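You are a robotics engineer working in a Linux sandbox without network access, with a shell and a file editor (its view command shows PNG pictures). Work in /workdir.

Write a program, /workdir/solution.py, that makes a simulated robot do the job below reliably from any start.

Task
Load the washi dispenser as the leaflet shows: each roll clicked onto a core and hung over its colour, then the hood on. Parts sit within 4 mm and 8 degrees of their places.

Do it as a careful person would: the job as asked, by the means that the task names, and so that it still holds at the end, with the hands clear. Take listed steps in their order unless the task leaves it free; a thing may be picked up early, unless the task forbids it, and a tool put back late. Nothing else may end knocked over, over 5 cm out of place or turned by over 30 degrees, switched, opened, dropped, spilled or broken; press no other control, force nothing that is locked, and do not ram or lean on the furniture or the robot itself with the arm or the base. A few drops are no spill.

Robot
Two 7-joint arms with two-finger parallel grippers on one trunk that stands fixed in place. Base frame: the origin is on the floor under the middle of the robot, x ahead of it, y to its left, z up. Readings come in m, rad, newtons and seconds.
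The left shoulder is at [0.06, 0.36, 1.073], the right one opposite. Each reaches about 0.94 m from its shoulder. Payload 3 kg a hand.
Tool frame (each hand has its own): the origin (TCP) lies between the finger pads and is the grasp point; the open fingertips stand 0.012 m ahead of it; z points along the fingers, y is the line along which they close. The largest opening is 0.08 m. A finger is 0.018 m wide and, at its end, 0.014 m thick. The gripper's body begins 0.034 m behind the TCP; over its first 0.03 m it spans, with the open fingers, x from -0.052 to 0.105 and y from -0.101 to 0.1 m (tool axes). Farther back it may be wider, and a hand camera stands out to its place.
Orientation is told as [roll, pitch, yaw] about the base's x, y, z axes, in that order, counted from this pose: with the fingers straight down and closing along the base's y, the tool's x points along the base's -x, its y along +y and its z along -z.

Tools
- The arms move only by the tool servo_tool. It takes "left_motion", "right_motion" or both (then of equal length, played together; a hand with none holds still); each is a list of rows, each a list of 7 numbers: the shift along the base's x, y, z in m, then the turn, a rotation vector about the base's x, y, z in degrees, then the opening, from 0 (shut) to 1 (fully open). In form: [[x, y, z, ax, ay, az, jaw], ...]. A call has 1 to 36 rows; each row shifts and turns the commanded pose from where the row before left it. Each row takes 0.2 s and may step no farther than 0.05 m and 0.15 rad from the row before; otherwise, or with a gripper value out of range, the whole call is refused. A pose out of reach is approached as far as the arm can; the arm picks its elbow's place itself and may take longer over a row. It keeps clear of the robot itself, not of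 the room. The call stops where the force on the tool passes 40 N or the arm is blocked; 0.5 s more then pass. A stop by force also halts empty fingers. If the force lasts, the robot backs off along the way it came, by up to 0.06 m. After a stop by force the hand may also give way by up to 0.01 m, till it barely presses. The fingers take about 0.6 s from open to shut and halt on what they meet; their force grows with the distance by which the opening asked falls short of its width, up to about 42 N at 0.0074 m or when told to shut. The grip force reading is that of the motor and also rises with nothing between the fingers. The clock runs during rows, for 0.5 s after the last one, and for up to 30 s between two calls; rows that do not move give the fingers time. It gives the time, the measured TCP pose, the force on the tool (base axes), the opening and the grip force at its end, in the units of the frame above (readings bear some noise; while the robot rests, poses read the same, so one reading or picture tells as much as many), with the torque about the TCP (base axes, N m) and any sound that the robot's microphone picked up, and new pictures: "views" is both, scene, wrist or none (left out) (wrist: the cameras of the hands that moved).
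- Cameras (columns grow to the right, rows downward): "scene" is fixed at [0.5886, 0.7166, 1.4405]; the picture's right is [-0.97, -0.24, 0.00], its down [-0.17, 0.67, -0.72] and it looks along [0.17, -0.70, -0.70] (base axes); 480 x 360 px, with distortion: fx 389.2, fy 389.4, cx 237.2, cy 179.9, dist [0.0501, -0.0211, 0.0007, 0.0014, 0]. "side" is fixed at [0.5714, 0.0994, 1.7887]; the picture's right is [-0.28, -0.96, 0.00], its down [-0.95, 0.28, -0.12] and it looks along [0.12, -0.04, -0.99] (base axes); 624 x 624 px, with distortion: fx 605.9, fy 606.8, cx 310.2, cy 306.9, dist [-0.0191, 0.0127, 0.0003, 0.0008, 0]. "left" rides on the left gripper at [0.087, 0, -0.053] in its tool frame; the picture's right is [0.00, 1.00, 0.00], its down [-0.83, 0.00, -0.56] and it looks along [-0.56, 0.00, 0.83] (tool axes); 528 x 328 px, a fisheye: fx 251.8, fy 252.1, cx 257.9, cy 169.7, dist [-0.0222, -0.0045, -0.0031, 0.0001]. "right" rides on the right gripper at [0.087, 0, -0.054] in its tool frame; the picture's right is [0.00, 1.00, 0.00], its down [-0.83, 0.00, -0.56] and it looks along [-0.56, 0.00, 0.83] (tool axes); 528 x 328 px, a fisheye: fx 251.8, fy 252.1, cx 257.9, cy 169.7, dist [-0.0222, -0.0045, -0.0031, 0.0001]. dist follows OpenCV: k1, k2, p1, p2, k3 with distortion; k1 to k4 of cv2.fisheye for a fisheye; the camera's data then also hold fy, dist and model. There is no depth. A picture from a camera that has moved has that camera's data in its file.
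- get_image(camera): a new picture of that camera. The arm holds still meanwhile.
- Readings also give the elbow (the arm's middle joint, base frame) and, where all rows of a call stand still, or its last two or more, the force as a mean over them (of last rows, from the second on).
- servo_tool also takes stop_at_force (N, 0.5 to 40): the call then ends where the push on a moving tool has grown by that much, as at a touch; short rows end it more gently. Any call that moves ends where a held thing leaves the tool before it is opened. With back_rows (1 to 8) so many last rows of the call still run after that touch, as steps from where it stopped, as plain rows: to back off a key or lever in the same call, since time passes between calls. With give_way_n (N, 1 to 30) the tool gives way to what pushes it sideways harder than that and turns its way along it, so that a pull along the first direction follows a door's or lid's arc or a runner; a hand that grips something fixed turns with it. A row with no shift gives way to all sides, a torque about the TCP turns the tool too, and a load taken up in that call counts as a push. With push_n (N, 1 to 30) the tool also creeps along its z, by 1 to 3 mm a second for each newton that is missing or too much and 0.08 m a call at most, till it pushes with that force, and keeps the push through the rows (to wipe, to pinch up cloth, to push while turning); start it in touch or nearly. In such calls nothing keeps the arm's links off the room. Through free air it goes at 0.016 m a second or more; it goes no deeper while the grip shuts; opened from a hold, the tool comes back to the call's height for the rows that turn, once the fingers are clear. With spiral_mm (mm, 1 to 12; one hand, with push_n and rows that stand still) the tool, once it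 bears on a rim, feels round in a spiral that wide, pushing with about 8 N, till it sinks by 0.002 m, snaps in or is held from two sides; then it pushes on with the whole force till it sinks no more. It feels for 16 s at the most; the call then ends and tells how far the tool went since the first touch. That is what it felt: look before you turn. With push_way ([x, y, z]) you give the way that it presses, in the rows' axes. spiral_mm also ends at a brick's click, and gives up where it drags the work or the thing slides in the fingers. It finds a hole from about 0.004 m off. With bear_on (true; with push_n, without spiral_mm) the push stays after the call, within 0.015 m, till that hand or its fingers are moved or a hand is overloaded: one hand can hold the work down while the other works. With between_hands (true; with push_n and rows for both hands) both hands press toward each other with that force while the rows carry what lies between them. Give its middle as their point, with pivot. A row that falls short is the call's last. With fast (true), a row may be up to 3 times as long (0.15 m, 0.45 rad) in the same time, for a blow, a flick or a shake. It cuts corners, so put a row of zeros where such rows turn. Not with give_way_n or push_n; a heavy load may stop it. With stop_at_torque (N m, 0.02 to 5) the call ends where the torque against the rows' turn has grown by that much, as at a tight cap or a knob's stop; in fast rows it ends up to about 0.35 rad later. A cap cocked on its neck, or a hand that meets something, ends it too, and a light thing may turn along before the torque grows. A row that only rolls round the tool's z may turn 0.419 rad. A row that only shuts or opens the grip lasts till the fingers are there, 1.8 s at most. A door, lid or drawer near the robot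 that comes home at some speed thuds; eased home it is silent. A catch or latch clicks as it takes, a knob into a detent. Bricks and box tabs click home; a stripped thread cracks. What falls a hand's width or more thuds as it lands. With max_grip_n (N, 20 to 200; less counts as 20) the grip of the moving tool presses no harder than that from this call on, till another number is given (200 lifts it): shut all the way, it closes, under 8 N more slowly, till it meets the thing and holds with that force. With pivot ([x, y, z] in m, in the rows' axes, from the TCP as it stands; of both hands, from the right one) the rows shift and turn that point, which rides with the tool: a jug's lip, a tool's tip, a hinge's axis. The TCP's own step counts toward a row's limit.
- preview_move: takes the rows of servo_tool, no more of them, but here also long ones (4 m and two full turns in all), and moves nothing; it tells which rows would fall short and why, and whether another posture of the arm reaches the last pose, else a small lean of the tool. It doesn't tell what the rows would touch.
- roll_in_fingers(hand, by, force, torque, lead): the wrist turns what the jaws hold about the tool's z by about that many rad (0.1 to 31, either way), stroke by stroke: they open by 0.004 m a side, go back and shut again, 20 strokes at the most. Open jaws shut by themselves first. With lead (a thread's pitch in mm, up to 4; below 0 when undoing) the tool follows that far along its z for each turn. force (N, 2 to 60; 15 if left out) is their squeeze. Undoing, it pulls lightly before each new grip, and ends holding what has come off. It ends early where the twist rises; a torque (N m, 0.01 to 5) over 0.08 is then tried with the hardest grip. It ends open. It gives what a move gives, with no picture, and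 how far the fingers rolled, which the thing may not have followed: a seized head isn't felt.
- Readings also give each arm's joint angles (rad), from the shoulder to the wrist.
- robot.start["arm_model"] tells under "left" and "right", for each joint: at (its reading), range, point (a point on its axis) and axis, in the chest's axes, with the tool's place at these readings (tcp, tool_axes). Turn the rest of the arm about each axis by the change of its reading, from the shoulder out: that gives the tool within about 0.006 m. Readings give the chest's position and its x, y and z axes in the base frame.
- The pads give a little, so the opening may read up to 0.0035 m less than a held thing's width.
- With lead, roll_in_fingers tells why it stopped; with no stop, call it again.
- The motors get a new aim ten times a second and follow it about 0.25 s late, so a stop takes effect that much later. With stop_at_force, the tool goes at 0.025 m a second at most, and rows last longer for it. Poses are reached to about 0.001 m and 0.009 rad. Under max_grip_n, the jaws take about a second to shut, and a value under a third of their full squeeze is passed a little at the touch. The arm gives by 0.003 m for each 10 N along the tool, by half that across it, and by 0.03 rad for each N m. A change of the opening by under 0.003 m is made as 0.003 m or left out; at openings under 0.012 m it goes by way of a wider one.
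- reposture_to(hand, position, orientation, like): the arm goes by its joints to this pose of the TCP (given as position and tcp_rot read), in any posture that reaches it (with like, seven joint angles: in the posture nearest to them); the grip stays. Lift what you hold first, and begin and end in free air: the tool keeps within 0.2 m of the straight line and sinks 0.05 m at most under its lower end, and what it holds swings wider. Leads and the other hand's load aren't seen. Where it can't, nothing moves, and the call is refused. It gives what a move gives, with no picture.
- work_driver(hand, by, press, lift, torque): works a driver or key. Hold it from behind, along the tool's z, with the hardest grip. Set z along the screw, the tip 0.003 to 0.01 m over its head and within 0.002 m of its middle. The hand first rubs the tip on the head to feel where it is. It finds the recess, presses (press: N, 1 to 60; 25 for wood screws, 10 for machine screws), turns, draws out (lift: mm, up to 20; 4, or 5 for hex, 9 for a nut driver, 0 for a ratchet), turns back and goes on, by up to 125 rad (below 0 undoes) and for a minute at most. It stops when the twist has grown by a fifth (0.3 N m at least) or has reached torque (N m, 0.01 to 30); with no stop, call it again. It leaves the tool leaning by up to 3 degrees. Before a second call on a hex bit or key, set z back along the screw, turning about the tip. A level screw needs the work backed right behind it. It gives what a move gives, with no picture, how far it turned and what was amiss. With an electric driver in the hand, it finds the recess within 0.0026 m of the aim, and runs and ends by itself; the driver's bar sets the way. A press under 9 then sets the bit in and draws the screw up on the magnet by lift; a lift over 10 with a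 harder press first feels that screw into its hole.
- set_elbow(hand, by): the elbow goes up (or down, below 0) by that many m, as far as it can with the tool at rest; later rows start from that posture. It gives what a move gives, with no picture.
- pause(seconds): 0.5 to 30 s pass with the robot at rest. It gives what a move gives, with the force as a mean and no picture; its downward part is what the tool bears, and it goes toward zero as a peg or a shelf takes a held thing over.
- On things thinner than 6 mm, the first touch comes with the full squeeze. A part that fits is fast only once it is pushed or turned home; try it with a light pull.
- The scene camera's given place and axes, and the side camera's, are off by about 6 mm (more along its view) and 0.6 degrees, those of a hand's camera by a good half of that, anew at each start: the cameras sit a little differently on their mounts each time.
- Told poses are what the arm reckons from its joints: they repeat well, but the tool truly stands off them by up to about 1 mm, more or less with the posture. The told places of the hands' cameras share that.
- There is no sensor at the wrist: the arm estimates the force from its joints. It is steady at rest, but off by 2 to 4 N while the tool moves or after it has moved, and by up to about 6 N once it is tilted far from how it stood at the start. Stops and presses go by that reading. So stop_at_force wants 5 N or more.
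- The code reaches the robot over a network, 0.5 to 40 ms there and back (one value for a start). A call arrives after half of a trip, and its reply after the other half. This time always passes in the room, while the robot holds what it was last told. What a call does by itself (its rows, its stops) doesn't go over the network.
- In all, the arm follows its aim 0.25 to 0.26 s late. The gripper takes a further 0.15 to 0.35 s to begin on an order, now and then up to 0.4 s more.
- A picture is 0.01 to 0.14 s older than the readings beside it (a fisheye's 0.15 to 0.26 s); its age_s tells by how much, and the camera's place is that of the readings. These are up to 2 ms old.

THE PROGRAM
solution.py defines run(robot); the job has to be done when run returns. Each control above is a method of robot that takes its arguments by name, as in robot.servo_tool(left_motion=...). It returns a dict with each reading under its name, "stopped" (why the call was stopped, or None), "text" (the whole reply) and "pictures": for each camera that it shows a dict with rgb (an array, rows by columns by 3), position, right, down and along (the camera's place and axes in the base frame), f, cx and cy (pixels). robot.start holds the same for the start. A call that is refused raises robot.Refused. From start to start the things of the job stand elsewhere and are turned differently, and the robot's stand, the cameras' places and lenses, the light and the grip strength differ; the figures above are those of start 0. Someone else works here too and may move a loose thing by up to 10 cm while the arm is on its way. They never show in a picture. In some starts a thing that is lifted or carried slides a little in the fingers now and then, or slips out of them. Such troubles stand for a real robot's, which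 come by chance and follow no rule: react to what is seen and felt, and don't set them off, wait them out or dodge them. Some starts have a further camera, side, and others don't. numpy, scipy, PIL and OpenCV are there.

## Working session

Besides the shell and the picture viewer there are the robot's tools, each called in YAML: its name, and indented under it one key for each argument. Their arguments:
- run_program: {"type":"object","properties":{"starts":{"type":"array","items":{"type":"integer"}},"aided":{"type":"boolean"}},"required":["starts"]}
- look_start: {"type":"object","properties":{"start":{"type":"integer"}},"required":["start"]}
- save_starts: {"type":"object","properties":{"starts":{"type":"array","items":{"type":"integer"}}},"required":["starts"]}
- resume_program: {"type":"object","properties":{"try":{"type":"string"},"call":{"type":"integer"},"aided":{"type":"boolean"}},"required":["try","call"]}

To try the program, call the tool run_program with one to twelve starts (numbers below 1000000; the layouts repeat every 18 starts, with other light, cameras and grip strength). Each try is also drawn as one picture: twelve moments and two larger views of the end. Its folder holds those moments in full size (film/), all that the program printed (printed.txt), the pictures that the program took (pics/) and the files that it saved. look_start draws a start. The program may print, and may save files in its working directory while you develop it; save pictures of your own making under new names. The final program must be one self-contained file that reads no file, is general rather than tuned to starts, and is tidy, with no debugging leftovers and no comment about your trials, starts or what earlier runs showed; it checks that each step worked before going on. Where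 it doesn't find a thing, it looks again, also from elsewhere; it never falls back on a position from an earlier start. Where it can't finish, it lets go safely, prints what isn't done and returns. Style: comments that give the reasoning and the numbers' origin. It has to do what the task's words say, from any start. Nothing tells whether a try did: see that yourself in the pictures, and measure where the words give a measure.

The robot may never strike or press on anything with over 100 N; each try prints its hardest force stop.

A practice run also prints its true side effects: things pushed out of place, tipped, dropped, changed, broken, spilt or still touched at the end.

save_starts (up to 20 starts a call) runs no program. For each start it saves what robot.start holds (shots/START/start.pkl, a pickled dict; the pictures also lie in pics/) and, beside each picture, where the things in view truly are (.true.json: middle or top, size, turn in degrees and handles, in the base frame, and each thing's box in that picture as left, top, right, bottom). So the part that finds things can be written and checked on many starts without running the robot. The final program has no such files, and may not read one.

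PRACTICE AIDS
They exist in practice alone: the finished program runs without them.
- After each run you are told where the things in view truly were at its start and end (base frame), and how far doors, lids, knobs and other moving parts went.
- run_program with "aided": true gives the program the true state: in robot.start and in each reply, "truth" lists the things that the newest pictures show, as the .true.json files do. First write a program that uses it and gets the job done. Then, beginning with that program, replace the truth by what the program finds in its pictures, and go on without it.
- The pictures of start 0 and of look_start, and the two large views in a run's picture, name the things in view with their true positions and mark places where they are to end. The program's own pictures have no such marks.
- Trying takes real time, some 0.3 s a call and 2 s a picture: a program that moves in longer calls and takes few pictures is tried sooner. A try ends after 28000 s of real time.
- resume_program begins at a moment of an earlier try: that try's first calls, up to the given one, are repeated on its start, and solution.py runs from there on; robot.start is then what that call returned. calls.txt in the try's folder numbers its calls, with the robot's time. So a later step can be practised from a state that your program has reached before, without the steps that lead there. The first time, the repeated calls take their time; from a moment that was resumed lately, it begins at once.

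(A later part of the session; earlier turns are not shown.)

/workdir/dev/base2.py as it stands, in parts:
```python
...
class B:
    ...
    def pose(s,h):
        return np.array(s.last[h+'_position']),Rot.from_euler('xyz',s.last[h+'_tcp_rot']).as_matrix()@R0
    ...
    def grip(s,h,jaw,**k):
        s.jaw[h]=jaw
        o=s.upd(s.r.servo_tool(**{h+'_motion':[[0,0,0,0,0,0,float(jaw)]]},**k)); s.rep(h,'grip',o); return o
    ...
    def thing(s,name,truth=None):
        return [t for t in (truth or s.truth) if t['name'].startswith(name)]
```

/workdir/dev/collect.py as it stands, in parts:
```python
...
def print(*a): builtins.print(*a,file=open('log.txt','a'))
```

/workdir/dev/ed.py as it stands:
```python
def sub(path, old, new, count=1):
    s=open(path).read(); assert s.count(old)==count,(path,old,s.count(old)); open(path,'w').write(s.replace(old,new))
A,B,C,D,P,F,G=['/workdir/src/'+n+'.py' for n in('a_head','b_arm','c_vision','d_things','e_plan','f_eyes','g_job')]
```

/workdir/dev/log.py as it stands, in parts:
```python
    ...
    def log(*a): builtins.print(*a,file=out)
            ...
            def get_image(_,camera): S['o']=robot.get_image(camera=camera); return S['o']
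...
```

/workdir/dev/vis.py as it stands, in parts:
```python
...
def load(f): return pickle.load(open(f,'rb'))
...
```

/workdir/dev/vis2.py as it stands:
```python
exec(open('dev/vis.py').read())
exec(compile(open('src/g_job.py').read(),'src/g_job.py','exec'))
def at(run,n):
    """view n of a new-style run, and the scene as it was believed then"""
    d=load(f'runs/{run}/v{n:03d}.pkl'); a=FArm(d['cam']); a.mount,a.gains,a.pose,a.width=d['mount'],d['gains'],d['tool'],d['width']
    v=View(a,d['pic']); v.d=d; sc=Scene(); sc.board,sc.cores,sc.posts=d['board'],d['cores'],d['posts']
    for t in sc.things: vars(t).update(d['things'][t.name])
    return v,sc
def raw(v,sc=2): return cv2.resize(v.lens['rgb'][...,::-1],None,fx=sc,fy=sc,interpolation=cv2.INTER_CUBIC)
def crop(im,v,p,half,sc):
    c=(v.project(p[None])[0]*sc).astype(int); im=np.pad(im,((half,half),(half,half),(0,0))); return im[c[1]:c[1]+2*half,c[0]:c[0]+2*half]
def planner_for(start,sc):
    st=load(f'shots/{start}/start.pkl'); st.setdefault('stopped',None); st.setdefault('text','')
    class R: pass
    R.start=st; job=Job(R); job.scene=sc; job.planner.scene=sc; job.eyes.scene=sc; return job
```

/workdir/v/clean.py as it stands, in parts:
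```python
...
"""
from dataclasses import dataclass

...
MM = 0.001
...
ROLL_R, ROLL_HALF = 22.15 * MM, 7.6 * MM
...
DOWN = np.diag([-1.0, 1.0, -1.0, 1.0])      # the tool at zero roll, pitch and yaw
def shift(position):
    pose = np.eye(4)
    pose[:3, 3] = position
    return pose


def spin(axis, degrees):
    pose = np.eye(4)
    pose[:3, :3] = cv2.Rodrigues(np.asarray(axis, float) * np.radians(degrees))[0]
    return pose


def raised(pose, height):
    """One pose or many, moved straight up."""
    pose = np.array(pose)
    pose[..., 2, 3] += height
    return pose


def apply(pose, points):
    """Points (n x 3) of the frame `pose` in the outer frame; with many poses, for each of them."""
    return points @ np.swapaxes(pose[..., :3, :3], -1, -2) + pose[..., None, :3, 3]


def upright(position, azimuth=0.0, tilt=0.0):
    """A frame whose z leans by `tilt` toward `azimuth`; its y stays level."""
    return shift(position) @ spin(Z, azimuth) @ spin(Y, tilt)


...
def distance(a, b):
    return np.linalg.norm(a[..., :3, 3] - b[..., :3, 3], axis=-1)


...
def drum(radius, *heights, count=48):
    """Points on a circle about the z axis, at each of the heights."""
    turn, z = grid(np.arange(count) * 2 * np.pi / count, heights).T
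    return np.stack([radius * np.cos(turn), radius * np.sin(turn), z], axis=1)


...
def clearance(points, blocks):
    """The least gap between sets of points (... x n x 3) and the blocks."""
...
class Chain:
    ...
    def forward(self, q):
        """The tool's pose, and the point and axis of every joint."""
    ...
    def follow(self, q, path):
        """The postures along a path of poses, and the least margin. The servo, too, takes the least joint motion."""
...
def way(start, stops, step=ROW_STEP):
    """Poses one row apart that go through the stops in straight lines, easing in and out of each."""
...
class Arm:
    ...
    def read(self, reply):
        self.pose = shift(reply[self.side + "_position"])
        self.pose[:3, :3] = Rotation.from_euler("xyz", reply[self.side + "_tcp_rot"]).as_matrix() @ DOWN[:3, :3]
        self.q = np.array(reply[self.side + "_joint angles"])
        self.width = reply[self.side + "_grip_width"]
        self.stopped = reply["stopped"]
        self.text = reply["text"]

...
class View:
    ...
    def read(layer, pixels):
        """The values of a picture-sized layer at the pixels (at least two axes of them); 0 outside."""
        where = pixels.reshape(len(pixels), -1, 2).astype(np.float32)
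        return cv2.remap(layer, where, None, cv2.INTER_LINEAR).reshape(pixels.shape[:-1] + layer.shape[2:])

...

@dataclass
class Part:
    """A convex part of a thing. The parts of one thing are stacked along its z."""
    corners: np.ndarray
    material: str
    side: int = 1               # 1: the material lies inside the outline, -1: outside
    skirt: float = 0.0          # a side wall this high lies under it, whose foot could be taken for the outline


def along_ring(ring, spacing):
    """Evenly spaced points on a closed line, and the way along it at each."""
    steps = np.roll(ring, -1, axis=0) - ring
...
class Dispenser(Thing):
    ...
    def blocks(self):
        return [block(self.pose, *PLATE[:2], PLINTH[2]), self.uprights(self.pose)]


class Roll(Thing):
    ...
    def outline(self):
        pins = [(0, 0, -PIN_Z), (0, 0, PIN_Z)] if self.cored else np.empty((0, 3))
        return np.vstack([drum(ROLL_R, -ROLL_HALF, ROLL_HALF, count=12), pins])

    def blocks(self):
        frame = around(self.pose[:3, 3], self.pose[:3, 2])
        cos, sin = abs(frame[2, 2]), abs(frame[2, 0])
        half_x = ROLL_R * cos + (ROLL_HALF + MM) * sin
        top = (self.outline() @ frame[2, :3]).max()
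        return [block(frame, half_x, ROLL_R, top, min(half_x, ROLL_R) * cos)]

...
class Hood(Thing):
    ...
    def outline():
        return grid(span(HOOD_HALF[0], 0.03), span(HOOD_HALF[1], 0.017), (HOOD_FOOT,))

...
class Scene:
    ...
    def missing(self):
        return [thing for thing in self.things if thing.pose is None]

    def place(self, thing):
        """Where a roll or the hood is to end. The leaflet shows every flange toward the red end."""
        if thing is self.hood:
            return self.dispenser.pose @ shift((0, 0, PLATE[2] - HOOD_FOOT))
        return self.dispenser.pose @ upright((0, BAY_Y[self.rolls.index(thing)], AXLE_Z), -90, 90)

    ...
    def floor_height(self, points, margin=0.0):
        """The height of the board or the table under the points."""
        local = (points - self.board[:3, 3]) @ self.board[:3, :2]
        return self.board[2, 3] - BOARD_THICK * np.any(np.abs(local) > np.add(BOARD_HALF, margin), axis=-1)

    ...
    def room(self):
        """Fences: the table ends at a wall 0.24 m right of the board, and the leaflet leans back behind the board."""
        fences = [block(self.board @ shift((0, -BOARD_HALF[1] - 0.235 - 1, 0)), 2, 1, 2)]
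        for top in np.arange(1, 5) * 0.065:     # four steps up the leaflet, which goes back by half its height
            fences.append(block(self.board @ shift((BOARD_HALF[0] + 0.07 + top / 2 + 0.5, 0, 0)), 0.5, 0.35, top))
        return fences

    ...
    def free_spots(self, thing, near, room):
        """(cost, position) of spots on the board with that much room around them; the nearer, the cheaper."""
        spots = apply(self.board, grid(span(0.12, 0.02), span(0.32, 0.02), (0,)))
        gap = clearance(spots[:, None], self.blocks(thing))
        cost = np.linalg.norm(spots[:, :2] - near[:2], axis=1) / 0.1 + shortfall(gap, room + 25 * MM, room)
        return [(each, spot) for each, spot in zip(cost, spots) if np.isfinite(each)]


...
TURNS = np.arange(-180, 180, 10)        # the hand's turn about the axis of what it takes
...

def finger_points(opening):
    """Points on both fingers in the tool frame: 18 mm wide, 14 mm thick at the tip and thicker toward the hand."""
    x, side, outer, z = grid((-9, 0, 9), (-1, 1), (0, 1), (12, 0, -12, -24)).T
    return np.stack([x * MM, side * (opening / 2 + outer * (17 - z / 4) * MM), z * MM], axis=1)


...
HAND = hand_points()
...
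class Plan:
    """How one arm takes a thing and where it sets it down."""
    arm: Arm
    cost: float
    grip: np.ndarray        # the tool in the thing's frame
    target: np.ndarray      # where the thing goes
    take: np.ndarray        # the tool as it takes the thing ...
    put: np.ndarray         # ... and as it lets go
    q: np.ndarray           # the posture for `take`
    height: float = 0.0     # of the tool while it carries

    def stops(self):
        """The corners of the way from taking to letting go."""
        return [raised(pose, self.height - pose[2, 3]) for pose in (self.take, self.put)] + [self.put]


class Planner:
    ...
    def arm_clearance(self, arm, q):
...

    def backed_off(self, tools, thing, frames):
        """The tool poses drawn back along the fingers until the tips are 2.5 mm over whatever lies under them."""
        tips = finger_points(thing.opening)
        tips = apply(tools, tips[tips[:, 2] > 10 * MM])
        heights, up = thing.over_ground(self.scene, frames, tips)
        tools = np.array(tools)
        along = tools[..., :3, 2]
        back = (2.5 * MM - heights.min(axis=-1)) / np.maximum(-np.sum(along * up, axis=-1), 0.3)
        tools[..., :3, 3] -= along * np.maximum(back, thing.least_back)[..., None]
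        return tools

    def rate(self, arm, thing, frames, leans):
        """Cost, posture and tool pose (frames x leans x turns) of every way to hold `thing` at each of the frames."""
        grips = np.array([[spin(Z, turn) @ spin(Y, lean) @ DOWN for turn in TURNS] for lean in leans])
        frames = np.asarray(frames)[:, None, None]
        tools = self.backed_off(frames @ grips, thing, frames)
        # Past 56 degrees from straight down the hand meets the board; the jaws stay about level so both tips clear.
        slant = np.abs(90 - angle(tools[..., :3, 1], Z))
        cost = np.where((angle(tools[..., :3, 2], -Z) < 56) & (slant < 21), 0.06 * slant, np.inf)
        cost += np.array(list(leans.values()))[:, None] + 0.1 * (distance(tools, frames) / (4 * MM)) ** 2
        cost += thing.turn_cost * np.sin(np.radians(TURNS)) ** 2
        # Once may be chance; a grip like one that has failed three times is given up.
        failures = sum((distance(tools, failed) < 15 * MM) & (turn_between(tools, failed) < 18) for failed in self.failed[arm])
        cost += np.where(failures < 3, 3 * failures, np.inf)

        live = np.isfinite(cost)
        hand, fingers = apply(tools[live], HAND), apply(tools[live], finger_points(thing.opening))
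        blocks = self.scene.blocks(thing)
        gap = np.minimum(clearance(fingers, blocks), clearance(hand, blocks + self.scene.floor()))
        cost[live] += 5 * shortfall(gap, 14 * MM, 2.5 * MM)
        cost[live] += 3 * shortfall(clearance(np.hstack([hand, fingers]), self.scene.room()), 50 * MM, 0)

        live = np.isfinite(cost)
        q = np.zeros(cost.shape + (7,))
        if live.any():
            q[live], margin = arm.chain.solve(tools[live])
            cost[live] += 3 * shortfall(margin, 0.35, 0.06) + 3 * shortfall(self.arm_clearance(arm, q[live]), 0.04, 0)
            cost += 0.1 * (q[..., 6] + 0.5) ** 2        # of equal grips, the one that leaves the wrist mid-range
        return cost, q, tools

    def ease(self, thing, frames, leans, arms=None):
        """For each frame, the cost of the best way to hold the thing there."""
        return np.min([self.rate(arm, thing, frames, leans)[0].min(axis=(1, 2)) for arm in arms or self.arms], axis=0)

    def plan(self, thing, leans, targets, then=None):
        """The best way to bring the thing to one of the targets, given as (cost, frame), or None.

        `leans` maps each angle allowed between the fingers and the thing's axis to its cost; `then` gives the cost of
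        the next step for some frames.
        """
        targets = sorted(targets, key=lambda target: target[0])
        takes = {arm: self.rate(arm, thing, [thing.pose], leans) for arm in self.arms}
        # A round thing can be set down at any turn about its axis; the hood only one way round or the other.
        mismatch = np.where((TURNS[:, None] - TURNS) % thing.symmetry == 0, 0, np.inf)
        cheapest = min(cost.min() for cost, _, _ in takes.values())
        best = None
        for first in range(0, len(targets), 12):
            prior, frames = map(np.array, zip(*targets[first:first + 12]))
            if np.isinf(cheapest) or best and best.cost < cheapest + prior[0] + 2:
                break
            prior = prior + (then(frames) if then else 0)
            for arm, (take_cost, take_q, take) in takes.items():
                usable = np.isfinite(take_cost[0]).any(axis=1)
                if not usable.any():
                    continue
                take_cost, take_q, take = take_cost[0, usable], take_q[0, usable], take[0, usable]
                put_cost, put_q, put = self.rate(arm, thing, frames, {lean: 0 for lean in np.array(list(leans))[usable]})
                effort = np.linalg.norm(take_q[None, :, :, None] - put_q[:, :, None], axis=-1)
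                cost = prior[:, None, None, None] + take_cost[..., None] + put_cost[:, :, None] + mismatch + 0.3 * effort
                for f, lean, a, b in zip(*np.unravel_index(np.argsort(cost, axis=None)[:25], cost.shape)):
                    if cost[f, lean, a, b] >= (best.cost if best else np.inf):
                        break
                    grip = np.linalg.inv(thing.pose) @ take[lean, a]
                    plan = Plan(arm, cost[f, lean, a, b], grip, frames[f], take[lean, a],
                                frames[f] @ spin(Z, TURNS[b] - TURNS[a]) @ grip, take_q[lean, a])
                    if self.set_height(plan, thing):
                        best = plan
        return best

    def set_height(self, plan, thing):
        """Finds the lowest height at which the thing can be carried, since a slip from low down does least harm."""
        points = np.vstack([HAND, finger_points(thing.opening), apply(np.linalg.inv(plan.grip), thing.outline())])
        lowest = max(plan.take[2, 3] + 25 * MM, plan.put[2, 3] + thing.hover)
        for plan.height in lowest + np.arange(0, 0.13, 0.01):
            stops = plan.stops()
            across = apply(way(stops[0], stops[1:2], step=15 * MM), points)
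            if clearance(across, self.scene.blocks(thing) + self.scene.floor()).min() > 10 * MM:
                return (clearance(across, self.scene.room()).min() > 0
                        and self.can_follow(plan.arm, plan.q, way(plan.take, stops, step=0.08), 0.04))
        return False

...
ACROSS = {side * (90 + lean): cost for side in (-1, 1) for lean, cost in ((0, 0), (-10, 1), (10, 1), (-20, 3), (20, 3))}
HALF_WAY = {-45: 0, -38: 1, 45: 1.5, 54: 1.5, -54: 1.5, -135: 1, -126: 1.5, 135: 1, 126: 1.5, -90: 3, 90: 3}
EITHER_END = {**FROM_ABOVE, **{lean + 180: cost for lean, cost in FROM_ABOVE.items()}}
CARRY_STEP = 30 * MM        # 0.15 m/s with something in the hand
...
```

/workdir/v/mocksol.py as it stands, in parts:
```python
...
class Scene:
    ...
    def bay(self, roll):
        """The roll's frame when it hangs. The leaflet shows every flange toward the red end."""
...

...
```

```bash
cd /workdir && export OMP_NUM_THREADS=1 OPENBLAS_NUM_THREADS=1 && cat > v/t4.py <<'E'
exec(open('dev/vis2.py').read())
v,sc=at('018_start5',17); job=planner_for(5,sc); pl=job.planner
v,sc=at('018_start5',18); job=planner_for(5,sc); pl=job.planner
roll=sc.rolls[0]; bay=sc.place(roll)
hangers=[a for a in job.arms if np.isfinite(pl.ease(roll,[bay],ACROSS,[a])[0])]
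ease=lambda fr: pl.ease(roll,fr,ACROSS,hangers)
stands = [(cost + abs(yaw) / 45, shift(spot + ROLL_R * Z) @ spin(Z, yaw) @ shift(-bay[:3, 3]) @ bay) for cost, spot in sc.free_spots(roll, bay[:3, 3], 40 * MM) for yaw in range(-135, 181, 45)]
p=pl.plan(roll,HALF_WAY,stands,ease)
print(p.arm.side,p.cost,p.take.round(3),p.put.round(3),p.height)
path=way(p.take,p.stops()[:2],CARRY_STEP); q,m=p.arm.chain.follow(p.q,path)
tool,pts,ax=p.arm.chain.forward(q)
for i in range(0,len(q),2): print(i,q[i].round(2),'tcp',tool[i,:3,3].round(3),'z',tool[i,:3,2].round(2),'elbow',pts[i,3].round(3),'wrist',pts[i,5].round(3),pl.arm_clearance(p.arm,q[i:i+1]).round(3))
print(sc.board[:3,3],sc.dispenser.pose[:3,3],sc.hood.pose[:3,3])
E
python v/t4.py
```

```text
right 5.422499966179731 [[ 0.    -1.    -0.002  0.48 ]
 [-0.786 -0.001  0.618  0.139]
 [-0.618  0.002 -0.786  0.793]
 [ 0.     0.     0.     1.   ]] [[-0.001  1.    -0.001  0.499]
 [ 0.616  0.001  0.788 -0.187]
 [ 0.788 -0.    -0.616  0.773]
 [ 0.     0.     0.     1.   ]] 0.8811685308466484
0 [ 0.81  0.66  0.06  1.92  1.49  0.39 -2.1 ] tcp [0.48  0.139 0.802] z [-0.    0.62 -0.79] elbow [ 0.234 -0.169  1.273] wrist [0.405 0.045 0.992] [0.146]
2 [ 0.83  0.54  0.03  1.98  1.38  0.41 -1.97] tcp [0.48  0.139 0.85 ] z [-0.    0.62 -0.79] elbow [ 0.215 -0.185  1.3  ] wrist [0.4   0.037 1.034] [0.129]
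4 [ 0.85  0.48  0.01  2.01  1.31  0.43 -1.88] tcp [0.48  0.139 0.881] z [-0.    0.62 -0.79] elbow [ 0.203 -0.195  1.316] wrist [0.397 0.032 1.061] [0.122]
6 [ 0.85  0.47  0.01  2.02  1.31  0.44 -1.86] tcp [0.481 0.135 0.881] z [-0.01  0.62 -0.79] elbow [ 0.203 -0.197  1.317] wrist [0.398 0.029 1.061] [0.125]
8 [ 0.84  0.46 -0.    2.04  1.31  0.46 -1.78] tcp [0.481 0.126 0.881] z [-0.02  0.62 -0.79] elbow [ 0.203 -0.201  1.32 ] wrist [0.401 0.02  1.063] [0.133]
10 [ 0.83  0.44 -0.02  2.07  1.31  0.49 -1.67] tcp [0.482 0.112 0.881] z [-0.03  0.62 -0.78] elbow [ 0.202 -0.207  1.324] wrist [0.406 0.006 1.064] [0.146]
12 [ 0.81  0.41 -0.04  2.1   1.32  0.54 -1.52] tcp [0.483 0.093 0.881] z [-0.05  0.63 -0.78] elbow [ 0.202 -0.215  1.329] wrist [ 0.413 -0.013  1.066] [0.158]
14 [ 0.79  0.39 -0.06  2.14  1.33  0.59 -1.35] tcp [0.484 0.071 0.881] z [-0.08  0.64 -0.77] elbow [ 0.201 -0.225  1.334] wrist [ 0.42  -0.036  1.068] [0.156]
16 [ 0.76  0.36 -0.08  2.18  1.33  0.65 -1.17] tcp [0.486 0.045 0.881] z [-0.1   0.65 -0.75] elbow [ 0.201 -0.236  1.34 ] wrist [ 0.428 -0.063  1.07 ] [0.153]
18 [ 0.72  0.33 -0.11  2.22  1.35  0.71 -0.97] tcp [0.487 0.018 0.881] z [-0.11  0.67 -0.73] elbow [ 0.201 -0.247  1.345] wrist [ 0.436 -0.092  1.07 ] [0.149]
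20 [ 0.69  0.31 -0.14  2.27  1.36  0.77 -0.76] tcp [ 0.489 -0.01   0.881] z [-0.12  0.69 -0.71] elbow [ 0.201 -0.258  1.349] wrist [ 0.443 -0.123  1.07 ] [0.144]
22 [ 0.65  0.29 -0.17  2.3   1.37  0.83 -0.55] tcp [ 0.491 -0.039  0.881] z [-0.12  0.72 -0.69] elbow [ 0.201 -0.269  1.353] wrist [ 0.448 -0.154  1.07 ] [0.14]
24 [ 0.62  0.27 -0.21  2.34  1.38  0.88 -0.34] tcp [ 0.492 -0.067  0.881] z [-0.11  0.74 -0.67] elbow [ 0.201 -0.279  1.356] wrist [ 0.452 -0.185  1.068] [0.135]
26 [ 0.59  0.25 -0.24  2.37  1.38  0.92 -0.14] tcp [ 0.494 -0.094  0.881] z [-0.1   0.76 -0.65] elbow [ 0.201 -0.289  1.359] wrist [ 0.453 -0.214  1.067] [0.131]
28 [ 0.56  0.24 -0.27  2.4   1.38  0.95  0.06] tcp [ 0.495 -0.119  0.881] z [-0.07  0.77 -0.63] elbow [ 0.2   -0.298  1.361] wrist [ 0.454 -0.24   1.066] [0.129]
30 [ 0.53  0.23 -0.3   2.42  1.38  0.97  0.23] tcp [ 0.497 -0.142  0.881] z [-0.05  0.78 -0.62] elbow [ 0.2   -0.305  1.363] wrist [ 0.453 -0.262  1.066] [0.127]
32 [ 0.51  0.22 -0.32  2.44  1.38  0.98  0.38] tcp [ 0.498 -0.16   0.881] z [-0.03  0.79 -0.62] elbow [ 0.199 -0.311  1.364] wrist [ 0.452 -0.28   1.066] [0.128]
34 [ 0.5   0.21 -0.34  2.45  1.38  0.99  0.49] tcp [ 0.499 -0.175  0.881] z [-0.02  0.79 -0.62] elbow [ 0.198 -0.316  1.365] wrist [ 0.451 -0.294  1.066] [0.13]
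36 [ 0.49  0.21 -0.35  2.46  1.37  0.99  0.57] tcp [ 0.499 -0.184  0.881] z [-0.    0.79 -0.62] elbow [ 0.197 -0.318  1.366] wrist [ 0.45  -0.303  1.066] [0.132]
38 [ 0.49  0.21 -0.35  2.46  1.37  0.99  0.6 ] tcp [ 0.499 -0.187  0.881] z [-0.    0.79 -0.62] elbow [ 0.197 -0.319  1.366] wrist [ 0.45  -0.306  1.066] [0.132]
[ 0.43926804 -0.02504426  0.74917155] [ 0.44056137 -0.02460556  0.74917155] [ 0.55090225 -0.02440946  0.82166994]
```

View /workdir/runs/018_start5/film.png

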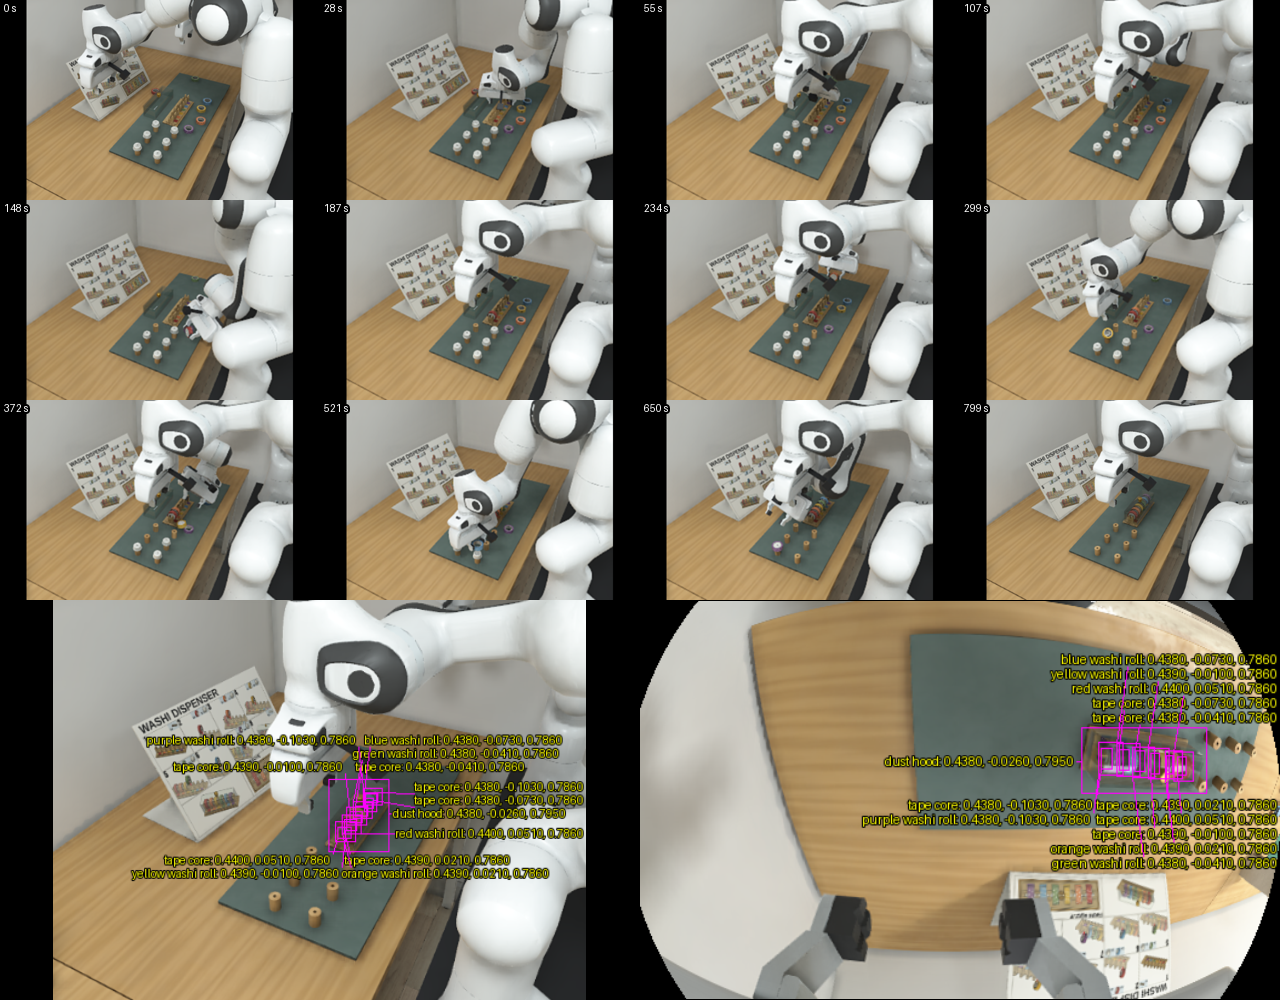

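```bash
cd /workdir && sed -n 50,60p runs/018_start5/calls.txt; cat > solution.py <<'E'
import numpy as np, cv2
def run(robot):
    print(robot.start["text"])
    for cam in ("scene","side","left","right"):
        try:
            r=robot.get_image(camera=cam)
            cv2.imwrite(f"my_{cam}.png", r["pictures"][cam]["rgb"][...,::-1])
        except Exception as e: print(cam,e)
E
```

```text
50 84.7 s servo_tool
51 89.2 s servo_tool
52 92.3 s reposture_to
53 94.0 s servo_tool
54 94.0 s get_image
55 95.4 s servo_tool
56 96.9 s servo_tool
57 98.5 s servo_tool
58 107.0 s servo_tool
59 112.5 s servo_tool
60 114.2 s servo_tool
```

resume_program:
  try: "018_start5"
  call: 58
  aided: true

```text
start 5: the program ran to its end; ended at 107 s after 4 calls; force stops 0; side effects: washi roll0 is still touched; picture: runs/019_start5/film.png
truly, at the start (base frame, m): tape core middle [0.39, 0.14, 0.79], turned 90.0 degrees; tape core middle [0.39, 0.218, 0.79], turned 90.0 degrees; tape core middle [0.39, 0.296, 0.79], turned 90.0 degrees; tape core middle [0.48, 0.14, 0.79], turned 90.0 degrees; tape core middle [0.48, 0.218, 0.79], turned 90.0 degrees; tape core middle [0.48, 0.296, 0.79], turned 90.0 degrees; dust hood middle [0.55, -0.025, 0.788], turned -90.0 degrees; red washi roll middle [0.629, -0.137, 0.747], turned 22.0 degrees; orange washi roll middle [0.322, -0.006, 0.756], turned -174.0 degrees; yellow washi roll middle [0.351, -0.092, 0.756], turned 40.0 degrees; green washi roll middle [0.48, -0.346, 0.756], turned 90.0 degrees; blue washi roll middle [0.345, -0.165, 0.756], turned 0.0 degrees; purple washi roll middle [0.35, 0.074, 0.756], turned -53.0 degrees; washi dispenser middle [0.44, -0.025, 0.772], turned -90.0 degrees;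 loading board middle [0.44, -0.025, 0.76], turned -90.0 degrees; dispenser leaflet middle [0.822, -0.019, 0.873], turned -96.0 degrees
truly, at the end (base frame, m): tape core middle [0.39, 0.14, 0.79], turned 90.0 degrees; tape core middle [0.39, 0.218, 0.79], turned 90.0 degrees; tape core middle [0.39, 0.296, 0.79], turned 90.0 degrees; tape core middle [0.492, -0.056, 0.88], turned 156.0 degrees; tape core middle [0.48, 0.218, 0.79], turned 90.0 degrees; tape core middle [0.48, 0.296, 0.79], turned 90.0 degrees; dust hood middle [0.55, -0.025, 0.788], turned -90.0 degrees; red washi roll middle [0.492, -0.056, 0.88], turned 145.0 degrees; orange washi roll middle [0.322, -0.006, 0.756], turned -174.0 degrees; yellow washi roll middle [0.351, -0.092, 0.756], turned 40.0 degrees; green washi roll middle [0.48, -0.346, 0.756], turned 90.0 degrees; blue washi roll middle [0.345, -0.165, 0.756], turned 0.0 degrees; purple washi roll middle [0.35, 0.074, 0.756], turned -53.0 degrees; washi dispenser middle [0.44, -0.025, 0.772], turned -90.0 degrees; loading board middle [0.44, -0.025, 0.76], turned -90.0 degrees; dispenser leaflet middle [0.822, -0.019, 0.873], turned -96.0 degrees
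time: 107.0
left_position: [0.3597, 0.34, 1.0999]
left_tcp_rot: [0.002, 0.0, -0.005]
left_ft_force: [0.8, -2.0, -2.0]
left_ft_torque: [0.25, 0.27, 0.05]
left_grip_width: 0.08
left_gripper_force: 0.1
left_joint angles: [0.065, -0.833, 0.002, 2.716, 0.0, 1.258, 0.061]
left_elbow: [-0.118, 0.3711, 1.347]
right_position: [0.4918, -0.0584, 0.8819]
right_tcp_rot: [-0.761, 0.414, -2.892]
right_ft_force: [-1.0, -0.5, 0.2]
right_ft_torque: [0.21, -0.34, -0.03]
right_grip_width: 0.0432
right_gripper_force: 31.7
right_joint angles: [-0.869, 0.991, 1.087, 2.463, -1.07, -0.009, -2.581]
right_elbow: [0.3, -0.5309, 1.214]
right joints allow a turn about the tool's z of: [6.283, -1.222]
the right forearm leant on something, up to 57 N
chest position: [-0.0004, -0.0001, 1.0728]
chest axes: [[1.0, 0.0, 0.0001], [0.0, 1.0, 0.0001], [-0.0001, -0.0001, 1.0]]
hardest press of base, trunk or arm so far: 31 N
stops so far: 1
stopped in row 27 (right hand): the arm was blocked (forearm on something outside); the commanded pose is now the measured one
```

```bash
cd /workdir && export OMP_NUM_THREADS=1 OPENBLAS_NUM_THREADS=1 && cat > v/ed1.py <<'E'
exec(open('dev/ed.py').read())
# ---- holds
sub(P,'''def finger_points(opening):''','''@dataclass
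class Hold:
    """A kind of grip. The hand may turn about the thing's axis, and lean from it about the tool's `hinge` axis."""
    leans: dict                     # each angle allowed, with its cost
    width: float = 2 * ROLL_R       # of what is between the pads
    opening: float = 64 * MM        # on the way in and out: 10 mm to spare on either side
    least_back: float = 3 * MM      # the TCP stays this far short of the thing's origin
    hinge: tuple = (0, 1, 0)


def finger_points(opening):''')
sub(P,'''    arm: Arm
    cost: float
''','''    arm: Arm
    hold: Hold
    cost: float
''')
sub(P,'''    def backed_off(self, tools, thing, frames):''','''    def backed_off(self, tools, thing, frames, hold):''')
sub(P,"tips = finger_points(thing.opening)","tips = finger_points(hold.opening)")
sub(P,"np.maximum(back, thing.least_back)","np.maximum(back, hold.least_back)")
sub(P,"def rate(self, arm, thing, frames, leans):","def rate(self, arm, thing, frames, hold):")
sub(P,"spin(Y, lean) @ DOWN for turn in TURNS] for lean in leans])","spin(hold.hinge, lean) @ DOWN for turn in TURNS] for lean in hold.leans])")
sub(P,"self.backed_off(frames @ grips, thing, frames)","self.backed_off(frames @ grips, thing, frames, hold)")
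sub(P,"cost += np.array(list(leans.values()))[:, None] + 0.1 * (distance(tools, frames) / (4 * MM)) ** 2",
 "cost += np.array(list(hold.leans.values()))[:, None]\n        cost += 0.1 * (distance(tools, frames) ** 2 - hold.least_back ** 2) / (4 * MM) ** 2")
sub(P,"apply(tools[live], finger_points(thing.opening))","apply(tools[live], finger_points(hold.opening))")
sub(P,"def ease(self, thing, frames, leans, arms=None):","def ease(self, thing, frames, hold, arms=None):")
sub(P,"self.rate(arm, thing, frames, leans)[0].min","self.rate(arm, thing, frames, hold)[0].min")
sub(P,"def plan(self, thing, leans, targets, then=None):","def plan(self, thing, hold, targets, then=None):")
sub(P,'''        `leans` maps each angle allowed between the fingers and the thing's axis to its cost; `then` gives the cost of
        the next step for some frames.
''','''        `then` gives the cost of the next step for some frames.
''')
sub(P,"self.rate(arm, thing, [thing.pose], leans) for arm","self.rate(arm, thing, [thing.pose], hold) for arm")
sub(P,"put_cost, put_q, put = self.rate(arm, thing, frames, {lean: 0 for lean in np.array(list(leans))[usable]})",
 "same = replace(hold, leans={lean: 0 for lean in np.array(list(hold.leans))[usable]})\n                put_cost, put_q, put = self.rate(arm, thing, frames, same)")
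sub(P,"plan = Plan(arm, cost[f","plan = Plan(arm, hold, cost[f")
sub(P,"points = np.vstack([HAND, finger_points(thing.opening), apply","points = np.vstack([HAND, finger_points(plan.hold.opening), apply")
sub(A,"from dataclasses import dataclass","from dataclasses import dataclass, replace")
E
python v/ed1.py && cat > v/cov1.py <<'E'
exec(open('dev/vis2.py').read())
import collections
rng=np.random.default_rng(int(sys.argv[1]))
RIM={lean:0 for lean in range(-180,180,9)}
HOLDS=dict(
 now=Hold({**ACROSS,**HALF_WAY,**EITHER_END}),
 rim=Hold(RIM),
 narrow=Hold(RIM,opening=53*MM),
 shallow=Hold({l:0 for l in (0,-15,15,-30,30,180,165,-165,150,-150)},opening=53*MM,least_back=12*MM),
 shallow2=Hold(RIM,opening=53*MM,least_back=10*MM),
 face=Hold({90:0,-90:0},17*MM,30*MM,19*MM,(1,0,0)))
RUN={0:'014_start0',1:'014_start1',2:'018_start2',3:'014_start3',5:'014_start5',6:'014_start6',**{k:f'017_start{k}' for k in (4,7,8,9,10,11,12,13,14,15,16,17)}}
def body(roll): return np.vstack([drum(ROLL_R,-ROLL_HALF,ROLL_HALF,count=24),drum(ROLL_R*.5,-ROLL_HALF,ROLL_HALF,count=8),roll.outline()])
def sample(sc,roll,kind):
    d=sc.dispenser.pose; blocks=sc.blocks(roll)
    while True:
        if kind.startswith('bare'): a=apply(sc.board,np.array([[rng.uniform(-.12,.12),rng.uniform(-.33,-.05),0]]))[0]; b=sc.posts[rng.integers(len(sc.posts))][:3,3]
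        else:
            b=apply(sc.board,np.array([[-.12,rng.uniform(-.15,.15),0]]))[0]; a=sc.posts[rng.integers(len(sc.posts))][:3,3] if rng.random()<.7 else sc.place(roll)[:3,3]
        p=a+(b-a)*rng.random()+rng.normal(0,.02,3)
        tilt={'stand':90,'barestand':90,'lie':rng.choice([19,161]),'bare':0}[kind]
        T=upright(p,rng.uniform(0,360),tilt); 
        def drop(T):
            P=apply(T,body(roll)); return raised(T,-(P[:,2]-sc.floor_height(P)).min())
        T=drop(T); gap=lambda T: clearance(apply(T,body(roll)),blocks+sc.room())
        if gap(T)<0: continue
        if tilt==90:
            s=rng.choice([-1,1])*T[:3,1]*0.002
            for i in range(int(rng.exponential(15))):
                U=drop(shift(s)@T)
                if gap(U)<0: break
                T=U
        return T
out=[]
for start,run in RUN.items():
    if start%2!=int(sys.argv[1])%2: continue
    n=len(glob.glob(f'runs/{run}/v*.pkl'))
    for k in range(17,n-6,5):
        v,sc=at(run,k)
        if sc.missing(): continue
        w=[r for r in sc.rolls if not r.placed]
        if not w: continue
        roll=w[0]; job=planner_for(start,sc)
        for kind in ('stand','stand','lie','lie','bare','bare','barestand'):
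            roll.cored=not kind.startswith('bare'); roll.pose=sample(sc,roll,kind)
            r={h:job.planner.ease(roll,[roll.pose],H)[0] for h,H in HOLDS.items()}
            if np.isinf(r['now']):
                hp=sc.hood.pose; sc.hood.pose=shift((0,3,0))@hp
                r['nohood']=min(job.planner.ease(roll,[roll.pose],HOLDS[h])[0] for h in('narrow','shallow','face')); sc.hood.pose=hp
            out.append((start,run,k,kind,roll.pose,r))
pickle.dump(out,open(f'v/cov_{sys.argv[1]}.pkl','wb'))
E
(python v/cov1.py 0 & python v/cov1.py 1; wait) && cat > v/cov2.py <<'E'
import pickle,numpy as np,collections
out=pickle.load(open('v/cov_0.pkl','rb'))+pickle.load(open('v/cov_1.pkl','rb'))
for kind in ('stand','lie','bare','barestand'):
    R=[o[5] for o in out if o[3]==kind]; f=lambda *hs: '%s %.1f'%('+'.join(hs),100*np.mean([all(np.isinf(r.get(h,np.inf)) for h in ('now',)+hs) for r in R]))
    print(kind,len(R),'unreachable %:',' | '.join([f(),f('rim'),f('narrow'),f('face'),f('narrow','face'),f('narrow','shallow'),f('shallow2'),f('shallow2','face'),f('narrow','shallow','face'),f('narrow','shallow','face','nohood')]))
E
python v/cov2.py
```

```text
stand 344 unreachable %:  15.4 | rim 14.8 | narrow 13.7 | face 3.2 | narrow+face 2.9 | narrow+shallow 13.7 | shallow2 13.4 | shallow2+face 2.9 | narrow+shallow+face 2.9 | narrow+shallow+face+nohood 1.5
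lie 344 unreachable %:  0.9 | rim 0.6 | narrow 0.6 | face 0.9 | narrow+face 0.6 | narrow+shallow 0.3 | shallow2 0.3 | shallow2+face 0.3 | narrow+shallow+face 0.3 | narrow+shallow+face+nohood 0.0
bare 344 unreachable %:  2.0 | rim 1.7 | narrow 1.5 | face 2.0 | narrow+face 1.5 | narrow+shallow 0.0 | shallow2 0.0 | shallow2+face 0.0 | narrow+shallow+face 0.0 | narrow+shallow+face+nohood 0.0
barestand 172 unreachable %:  19.2 | rim 19.2 | narrow 16.9 | face 4.1 | narrow+face 4.1 | narrow+shallow 16.9 | shallow2 16.3 | shallow2+face 3.5 | narrow+shallow+face 4.1 | narrow+shallow+face+nohood 2.3
```

```bash
cd /workdir && grep -E 'LOST|review lost' runs/01[478]_*/log.txt | cut -c1-220; export OMP_NUM_THREADS=1 OPENBLAS_NUM_THREADS=1; cat > v/cov3.py <<'E'
exec(open('dev/vis2.py').read())
out=load('v/cov_0.pkl')+load('v/cov_1.pkl')
for start,run,k,kind,T,r in out:
    if all(np.isinf(r[h]) for h in('now','shallow2','face')):
        v,sc=at(run,k); L=np.linalg.inv(sc.dispenser.pose)
        print(start,k,kind,'pos',(apply(L,T[None,:3,3])[0]*1000).round(),'axis yaw %.0f'%np.degrees(np.arctan2(T[1,2],T[0,2])),'disp x %.2f'%sc.dispenser.pose[0,3],'hood',(apply(L,sc.hood.pose[None,:3,3])[0,:2]*1000).round(),'nohood %.1f'%r['nohood'])
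E
python v/cov3.py
```

```text
runs/014_start0/log.txt:    confirm green roll !!! LOST ag 0.05 sight 1.00 (0.7797 -0.2454 0.7575 t7) ([0.837, -0.203, 0.756], 0)
runs/014_start3/log.txt:    confirm red roll !!! LOST ag 0.04 sight 1.00 (0.4673 -0.2041 0.7574 t1) ([0.49, -0.129, 0.757], 0)
runs/014_start4/log.txt:    confirm green roll !!! LOST ag 0.06 sight 1.00 (0.6584 -0.1454 0.7568 t0) ([0.723, -0.14, 0.757], 0)
runs/014_start5/log.txt:    confirm yellow roll !!! LOST ag 0.00 sight 1.00 (0.3508 -0.0920 0.7569 t0) ([0.356, -0.013, 0.756], 0)
runs/017_start11/log.txt:    confirm orange roll !!! LOST ag 0.03 sight 1.00 (0.7640 -0.0939 0.7555 t4) ([0.752, -0.026, 0.756], 0)
runs/017_start14/log.txt:    confirm green roll !!! LOST ag 0.00 sight 1.00 (0.7793 -0.2970 0.7571 t0) ([0.85, -0.295, 0.756], 0)
runs/017_start17/log.txt:    confirm orange roll !!! LOST ag 0.07 sight 1.00 (0.5717 0.1917 0.7564 t1) ([0.567, 0.112, 0.757], 0)
runs/017_start8/log.txt:    confirm orange roll !!! LOST ag 0.00 sight 1.00 (0.4975 -0.0269 0.7566 t0) ([0.513, 0.046, 0.756], 0)
runs/018_start0/log.txt:    confirm yellow roll !!! LOST ag 0.00 sight 1.00 (0.7768 -0.1463 0.7554 t3) ([0.713, -0.134, 0.756], 0)
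runs/018_start1/log.txt:    confirm orange roll !!! LOST ag 0.07 sight 1.00 (0.5123 -0.2355 0.7582 t5) ([0.54, -0.162, 0.756], 0)
runs/018_start1/log.txt:    confirm orange roll !!! LOST ag 0.00 sight 1.00 (0.6119 0.6291 0.7667 t14) ([0.59, 0.071, 0.786], 90)
runs/018_start6/log.txt:    confirm orange roll !!! LOST ag 0.51 sight 0.46 (0.6215 0.0375 0.7628 t64) ([0.26, 0.002, 0.022], 90)
runs/018_start6/log.txt:    confirm orange roll !!! LOST ag 0.51 sight 0.47 (0.6233 0.0359 0.7644 t95) ([0.26, 0.002, 0.022], 90)
runs/018_start6/log.txt:    confirm orange roll !!! LOST ag 0.17 sight 0.36 (0.6202 0.0353 0.7572 t65) ([0.26, 0.002, 0.022], 90)
runs/018_start6/log.txt:    confirm orange roll !!! LOST ag 0.18 sight 0.40 (0.6185 0.0386 0.7632 t111) ([0.26, 0.002, 0.022], 90)
runs/018_start6/log.txt:    confirm orange roll !!! LOST ag 0.00 sight 1.00 (0.6475 0.5171 0.7903 t15) ([0.26, 0.002, 0.022], 90)
runs/018_start6/log.txt:    confirm orange roll !!! LOST ag 0.00 sight 1.00 (0.6623 0.5881 0.7671 t13) ([0.26, 0.002, 0.022], 90)
runs/018_start6/log.txt:    confirm orange roll !!! LOST ag 0.00 sight 1.00 (0.6585 0.5694 0.7720 t14) ([0.26, 0.002, 0.022], 90)
runs/018_start6/log.txt:    confirm orange roll !!! LOST ag 0.00 sight 1.00 (0.6628 0.5909 0.7666 t14) ([0.26, 0.002, 0.022], 90)
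runs/018_start6/log.txt:    confirm orange roll !!! LOST ag 0.00 sight 1.00 (0.6452 0.5105 0.7884 t13) ([0.26, 0.002, 0.022], 90)
runs/018_start6/log.txt:    confirm orange roll !!! LOST ag 0.00 sight 1.00 (0.6472 0.5145 0.7910 t14) ([0.26, 0.002, 0.022], 90)
runs/018_start6/log.txt:    confirm orange roll !!! LOST ag 0.00 sight 1.00 (0.6822 0.5035 0.8035 t18) ([0.26, 0.002, 0.022], 90)
runs/018_start9/log.txt:    confirm yellow roll !!! LOST ag 0.11 sight 1.00 (0.6370 -0.2744 0.7587 t3) ([0.578, -0.277, 0.756], 0)
runs/018_start9/log.txt:    !!! review lost yellow roll [0.8177 0.1838 0.7946] [0.467, 0.025, 0.022]
2 42 barestand pos [ 25. 208.  22.] axis yaw 30 disp x 0.64 hood [ 183. -207.] nohood inf
10 22 barestand pos [ 29. 214.  22.] axis yaw -136 disp x 0.64 hood [-150.  -72.] nohood inf
14 17 stand pos [  9. 293.  22.] axis yaw -125 disp x 0.74 hood [-141.   -6.] nohood inf
14 27 stand pos [-88.  81.  22.] axis yaw -121 disp x 0.74 hood [-140.   -5.] nohood 0.0
14 32 barestand pos [-107. -127.   22.] axis yaw -115 disp x 0.74 hood [-140.   -5.] nohood 0.0
14 67 barestand pos [-79. -49.  22.] axis yaw -37 disp x 0.74 hood [-140.   -6.] nohood 0.0
1 22 stand pos [ 17. 206.  22.] axis yaw -125 disp x 0.59 hood [186.  44.] nohood inf
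3 22 barestand pos [-42. 211.  22.] axis yaw 136 disp x 0.59 hood [-127.   78.] nohood inf
3 27 stand pos [-74. -13.  22.] axis yaw 120 disp x 0.59 hood [-126.   79.] nohood 0.0
3 37 stand pos [-69. 105.  22.] axis yaw 126 disp x 0.59 hood [-127.   79.] nohood 0.0
3 47 stand pos [-53. 141.  22.] axis yaw -114 disp x 0.59 hood [-126.   78.] nohood 0.9
3 62 stand pos [-77. 107.  22.] axis yaw 164 disp x 0.59 hood [-126.   78.] nohood 0.0
5 57 stand pos [-31. 189.  22.] axis yaw 30 disp x 0.44 hood [112.  -3.] nohood inf
7 27 lie pos [ 12. 198.  14.] axis yaw 137 disp x 0.69 hood [152. 129.] nohood 3.7
11 32 barestand pos [ 90. 141.  22.] axis yaw 147 disp x 0.64 hood [135.  98.] nohood 0.0
13 47 stand pos [ 24. 283.  22.] axis yaw 137 disp x 0.54 hood [198. -86.] nohood inf
17 22 stand pos [ 18. 207.  22.] axis yaw 130 disp x 0.69 hood [147.  -3.] nohood inf
```

```bash
cd /workdir && python - <<'E'
import re,glob,numpy as np
rows=[]
for f in sorted(glob.glob('runs/01[478]_*/log.txt')):
    L=open(f).read().split('\n')
    for i,l in enumerate(L):
        m=re.match(r'\s+search (\w+) roll \S+ \((\S+) (\S+) (\S+) t(\d+)\) ag (\S+) sight (\S+) err \[(.*?)\]',l)
        if m:
            prev=[x for x in L[:i] if x.startswith('  view')][-1]
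            if 'look_around' in prev:
                e=np.abs(np.array(m[8].split(),float)).max()
                rows.append((e>6,float(m[6]),float(m[7]),f[5:-8],i+1,m[1],m[2],m[3],m[4],m[5],e))
print('true finds, weakest:')
for r in sorted([r for r in rows if not r[0]],key=lambda r:r[1]*r[2])[:14]: print(r[1:])
print(sum(not r[0] for r in rows),'false, strongest:')
for r in sorted([r for r in rows if r[0]],key=lambda r:-r[1]*r[2])[:22]: print(r[1:])
E
```

```text
true finds, weakest:
(0.68, 0.83, '018_start1', 443, 'orange', '0.5905', '0.0713', '0.7855', '89', np.float64(0.5))
(0.75, 0.82, '018_start0', 81, 'red', '0.7407', '0.1530', '0.7847', '87', np.float64(1.3))
(0.72, 0.86, '018_start10', 151, 'yellow', '0.6389', '0.0919', '0.7870', '88', np.float64(1.0))
(0.77, 0.84, '018_start9', 252, 'green', '0.6390', '-0.0389', '0.7865', '89', np.float64(1.0))
(0.81, 0.84, '018_start6', 454, 'yellow', '0.6391', '-0.0089', '0.7867', '91', np.float64(1.1))
(0.69, 1.0, '017_start4', 151, 'yellow', '0.6905', '0.3176', '0.7869', '169', np.float64(3.1))
(0.84, 0.83, '018_start6', 99, 'orange', '0.6834', '-0.0076', '0.7640', '18', np.float64(1.4))
(0.7, 1.0, '017_start4', 87, 'orange', '0.7812', '0.2400', '0.7872', '13', np.float64(2.8))
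(0.81, 0.88, '018_start0', 69, 'red', '0.7396', '0.1527', '0.7849', '92', np.float64(1.1))
(0.85, 0.94, '018_start0', 290, 'blue', '0.6830', '0.2738', '0.7676', '34', np.float64(1.0))
(0.89, 0.93, '014_start4', 229, 'blue', '0.7210', '0.3467', '0.7567', '4', np.float64(0.7))
(0.83, 1.0, '018_start6', 84, 'red', '0.5824', '0.0553', '0.7709', '90', np.float64(1.3))
(0.85, 1.0, '017_start12', 180, 'blue', '0.4945', '0.0449', '0.7562', '4', np.float64(0.5))
(0.9, 0.95, '014_start4', 935, 'purple', '0.6989', '0.2830', '0.7564', '4', np.float64(0.4))
83 false, strongest:
(1.0, 0.67, '018_start6', 320, 'orange', '0.6628', '0.5909', '0.7666', '14', np.float64(744.6))
(1.0, 0.6, '018_start1', 427, 'orange', '0.6119', '0.6291', '0.7667', '14', np.float64(558.1))
(0.57, 1.0, '018_start9', 177, 'yellow', '0.8177', '0.1838', '0.7946', '87', np.float64(772.6))
(0.83, 0.67, '018_start6', 282, 'orange', '0.6623', '0.5881', '0.7671', '13', np.float64(745.1))
(0.83, 0.6, '018_start6', 301, 'orange', '0.6585', '0.5694', '0.7720', '14', np.float64(750.0))
(0.48, 1.0, '018_start9', 172, 'yellow', '0.8716', '0.2095', '0.7640', '93', np.float64(742.0))
(0.64, 0.67, '018_start6', 393, 'orange', '0.9067', '-0.0834', '0.8078', '100', np.float64(785.8))
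(0.83, 0.5, '018_start6', 358, 'orange', '0.6472', '0.5145', '0.7910', '14', np.float64(769.0))
(0.71, 0.58, '018_start9', 225, 'yellow', '0.8826', '-0.0452', '0.8052', '89', np.float64(783.2))
(0.67, 0.6, '018_start6', 371, 'orange', '0.6822', '0.5035', '0.8035', '18', np.float64(781.5))
(0.5, 0.77, '018_start6', 384, 'orange', '0.6840', '0.5852', '0.7709', '14', np.float64(748.9))
(0.83, 0.46, '018_start6', 339, 'orange', '0.6452', '0.5105', '0.7884', '13', np.float64(766.4))
(0.6, 0.59, '018_start2', 196, 'yellow', '0.8884', '-0.1637', '0.7834', '70', np.float64(761.4))
(0.8, 0.42, '018_start6', 263, 'orange', '0.6475', '0.5171', '0.7903', '15', np.float64(768.3))
(0.88, 0.38, '018_start9', 276, 'green', '0.8959', '-0.1015', '0.7877', '56', np.float64(65.5))
(0.47, 0.69, '018_start6', 244, 'orange', '0.6165', '0.0384', '0.7654', '113', np.float64(743.4))
(0.3, 1.0, '018_start9', 213, 'yellow', '0.6506', '0.0913', '0.8153', '110', np.float64(793.3))
(0.3, 1.0, '018_start9', 218, 'yellow', '0.8183', '0.1729', '0.7424', '110', np.float64(720.4))
(0.76, 0.38, '018_start6', 169, 'orange', '0.6215', '0.0375', '0.7628', '64', np.float64(740.8))
(0.57, 0.48, '018_start6', 249, 'orange', '0.6185', '0.0386', '0.7632', '111', np.float64(741.2))
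(0.42, 0.63, '018_start2', 186, 'yellow', '0.9000', '-0.0229', '0.7935', '126', np.float64(771.5))
(0.55, 0.48, '018_start2', 191, 'yellow', '0.8508', '-0.1597', '0.8034', '32', np.float64(781.4))
```

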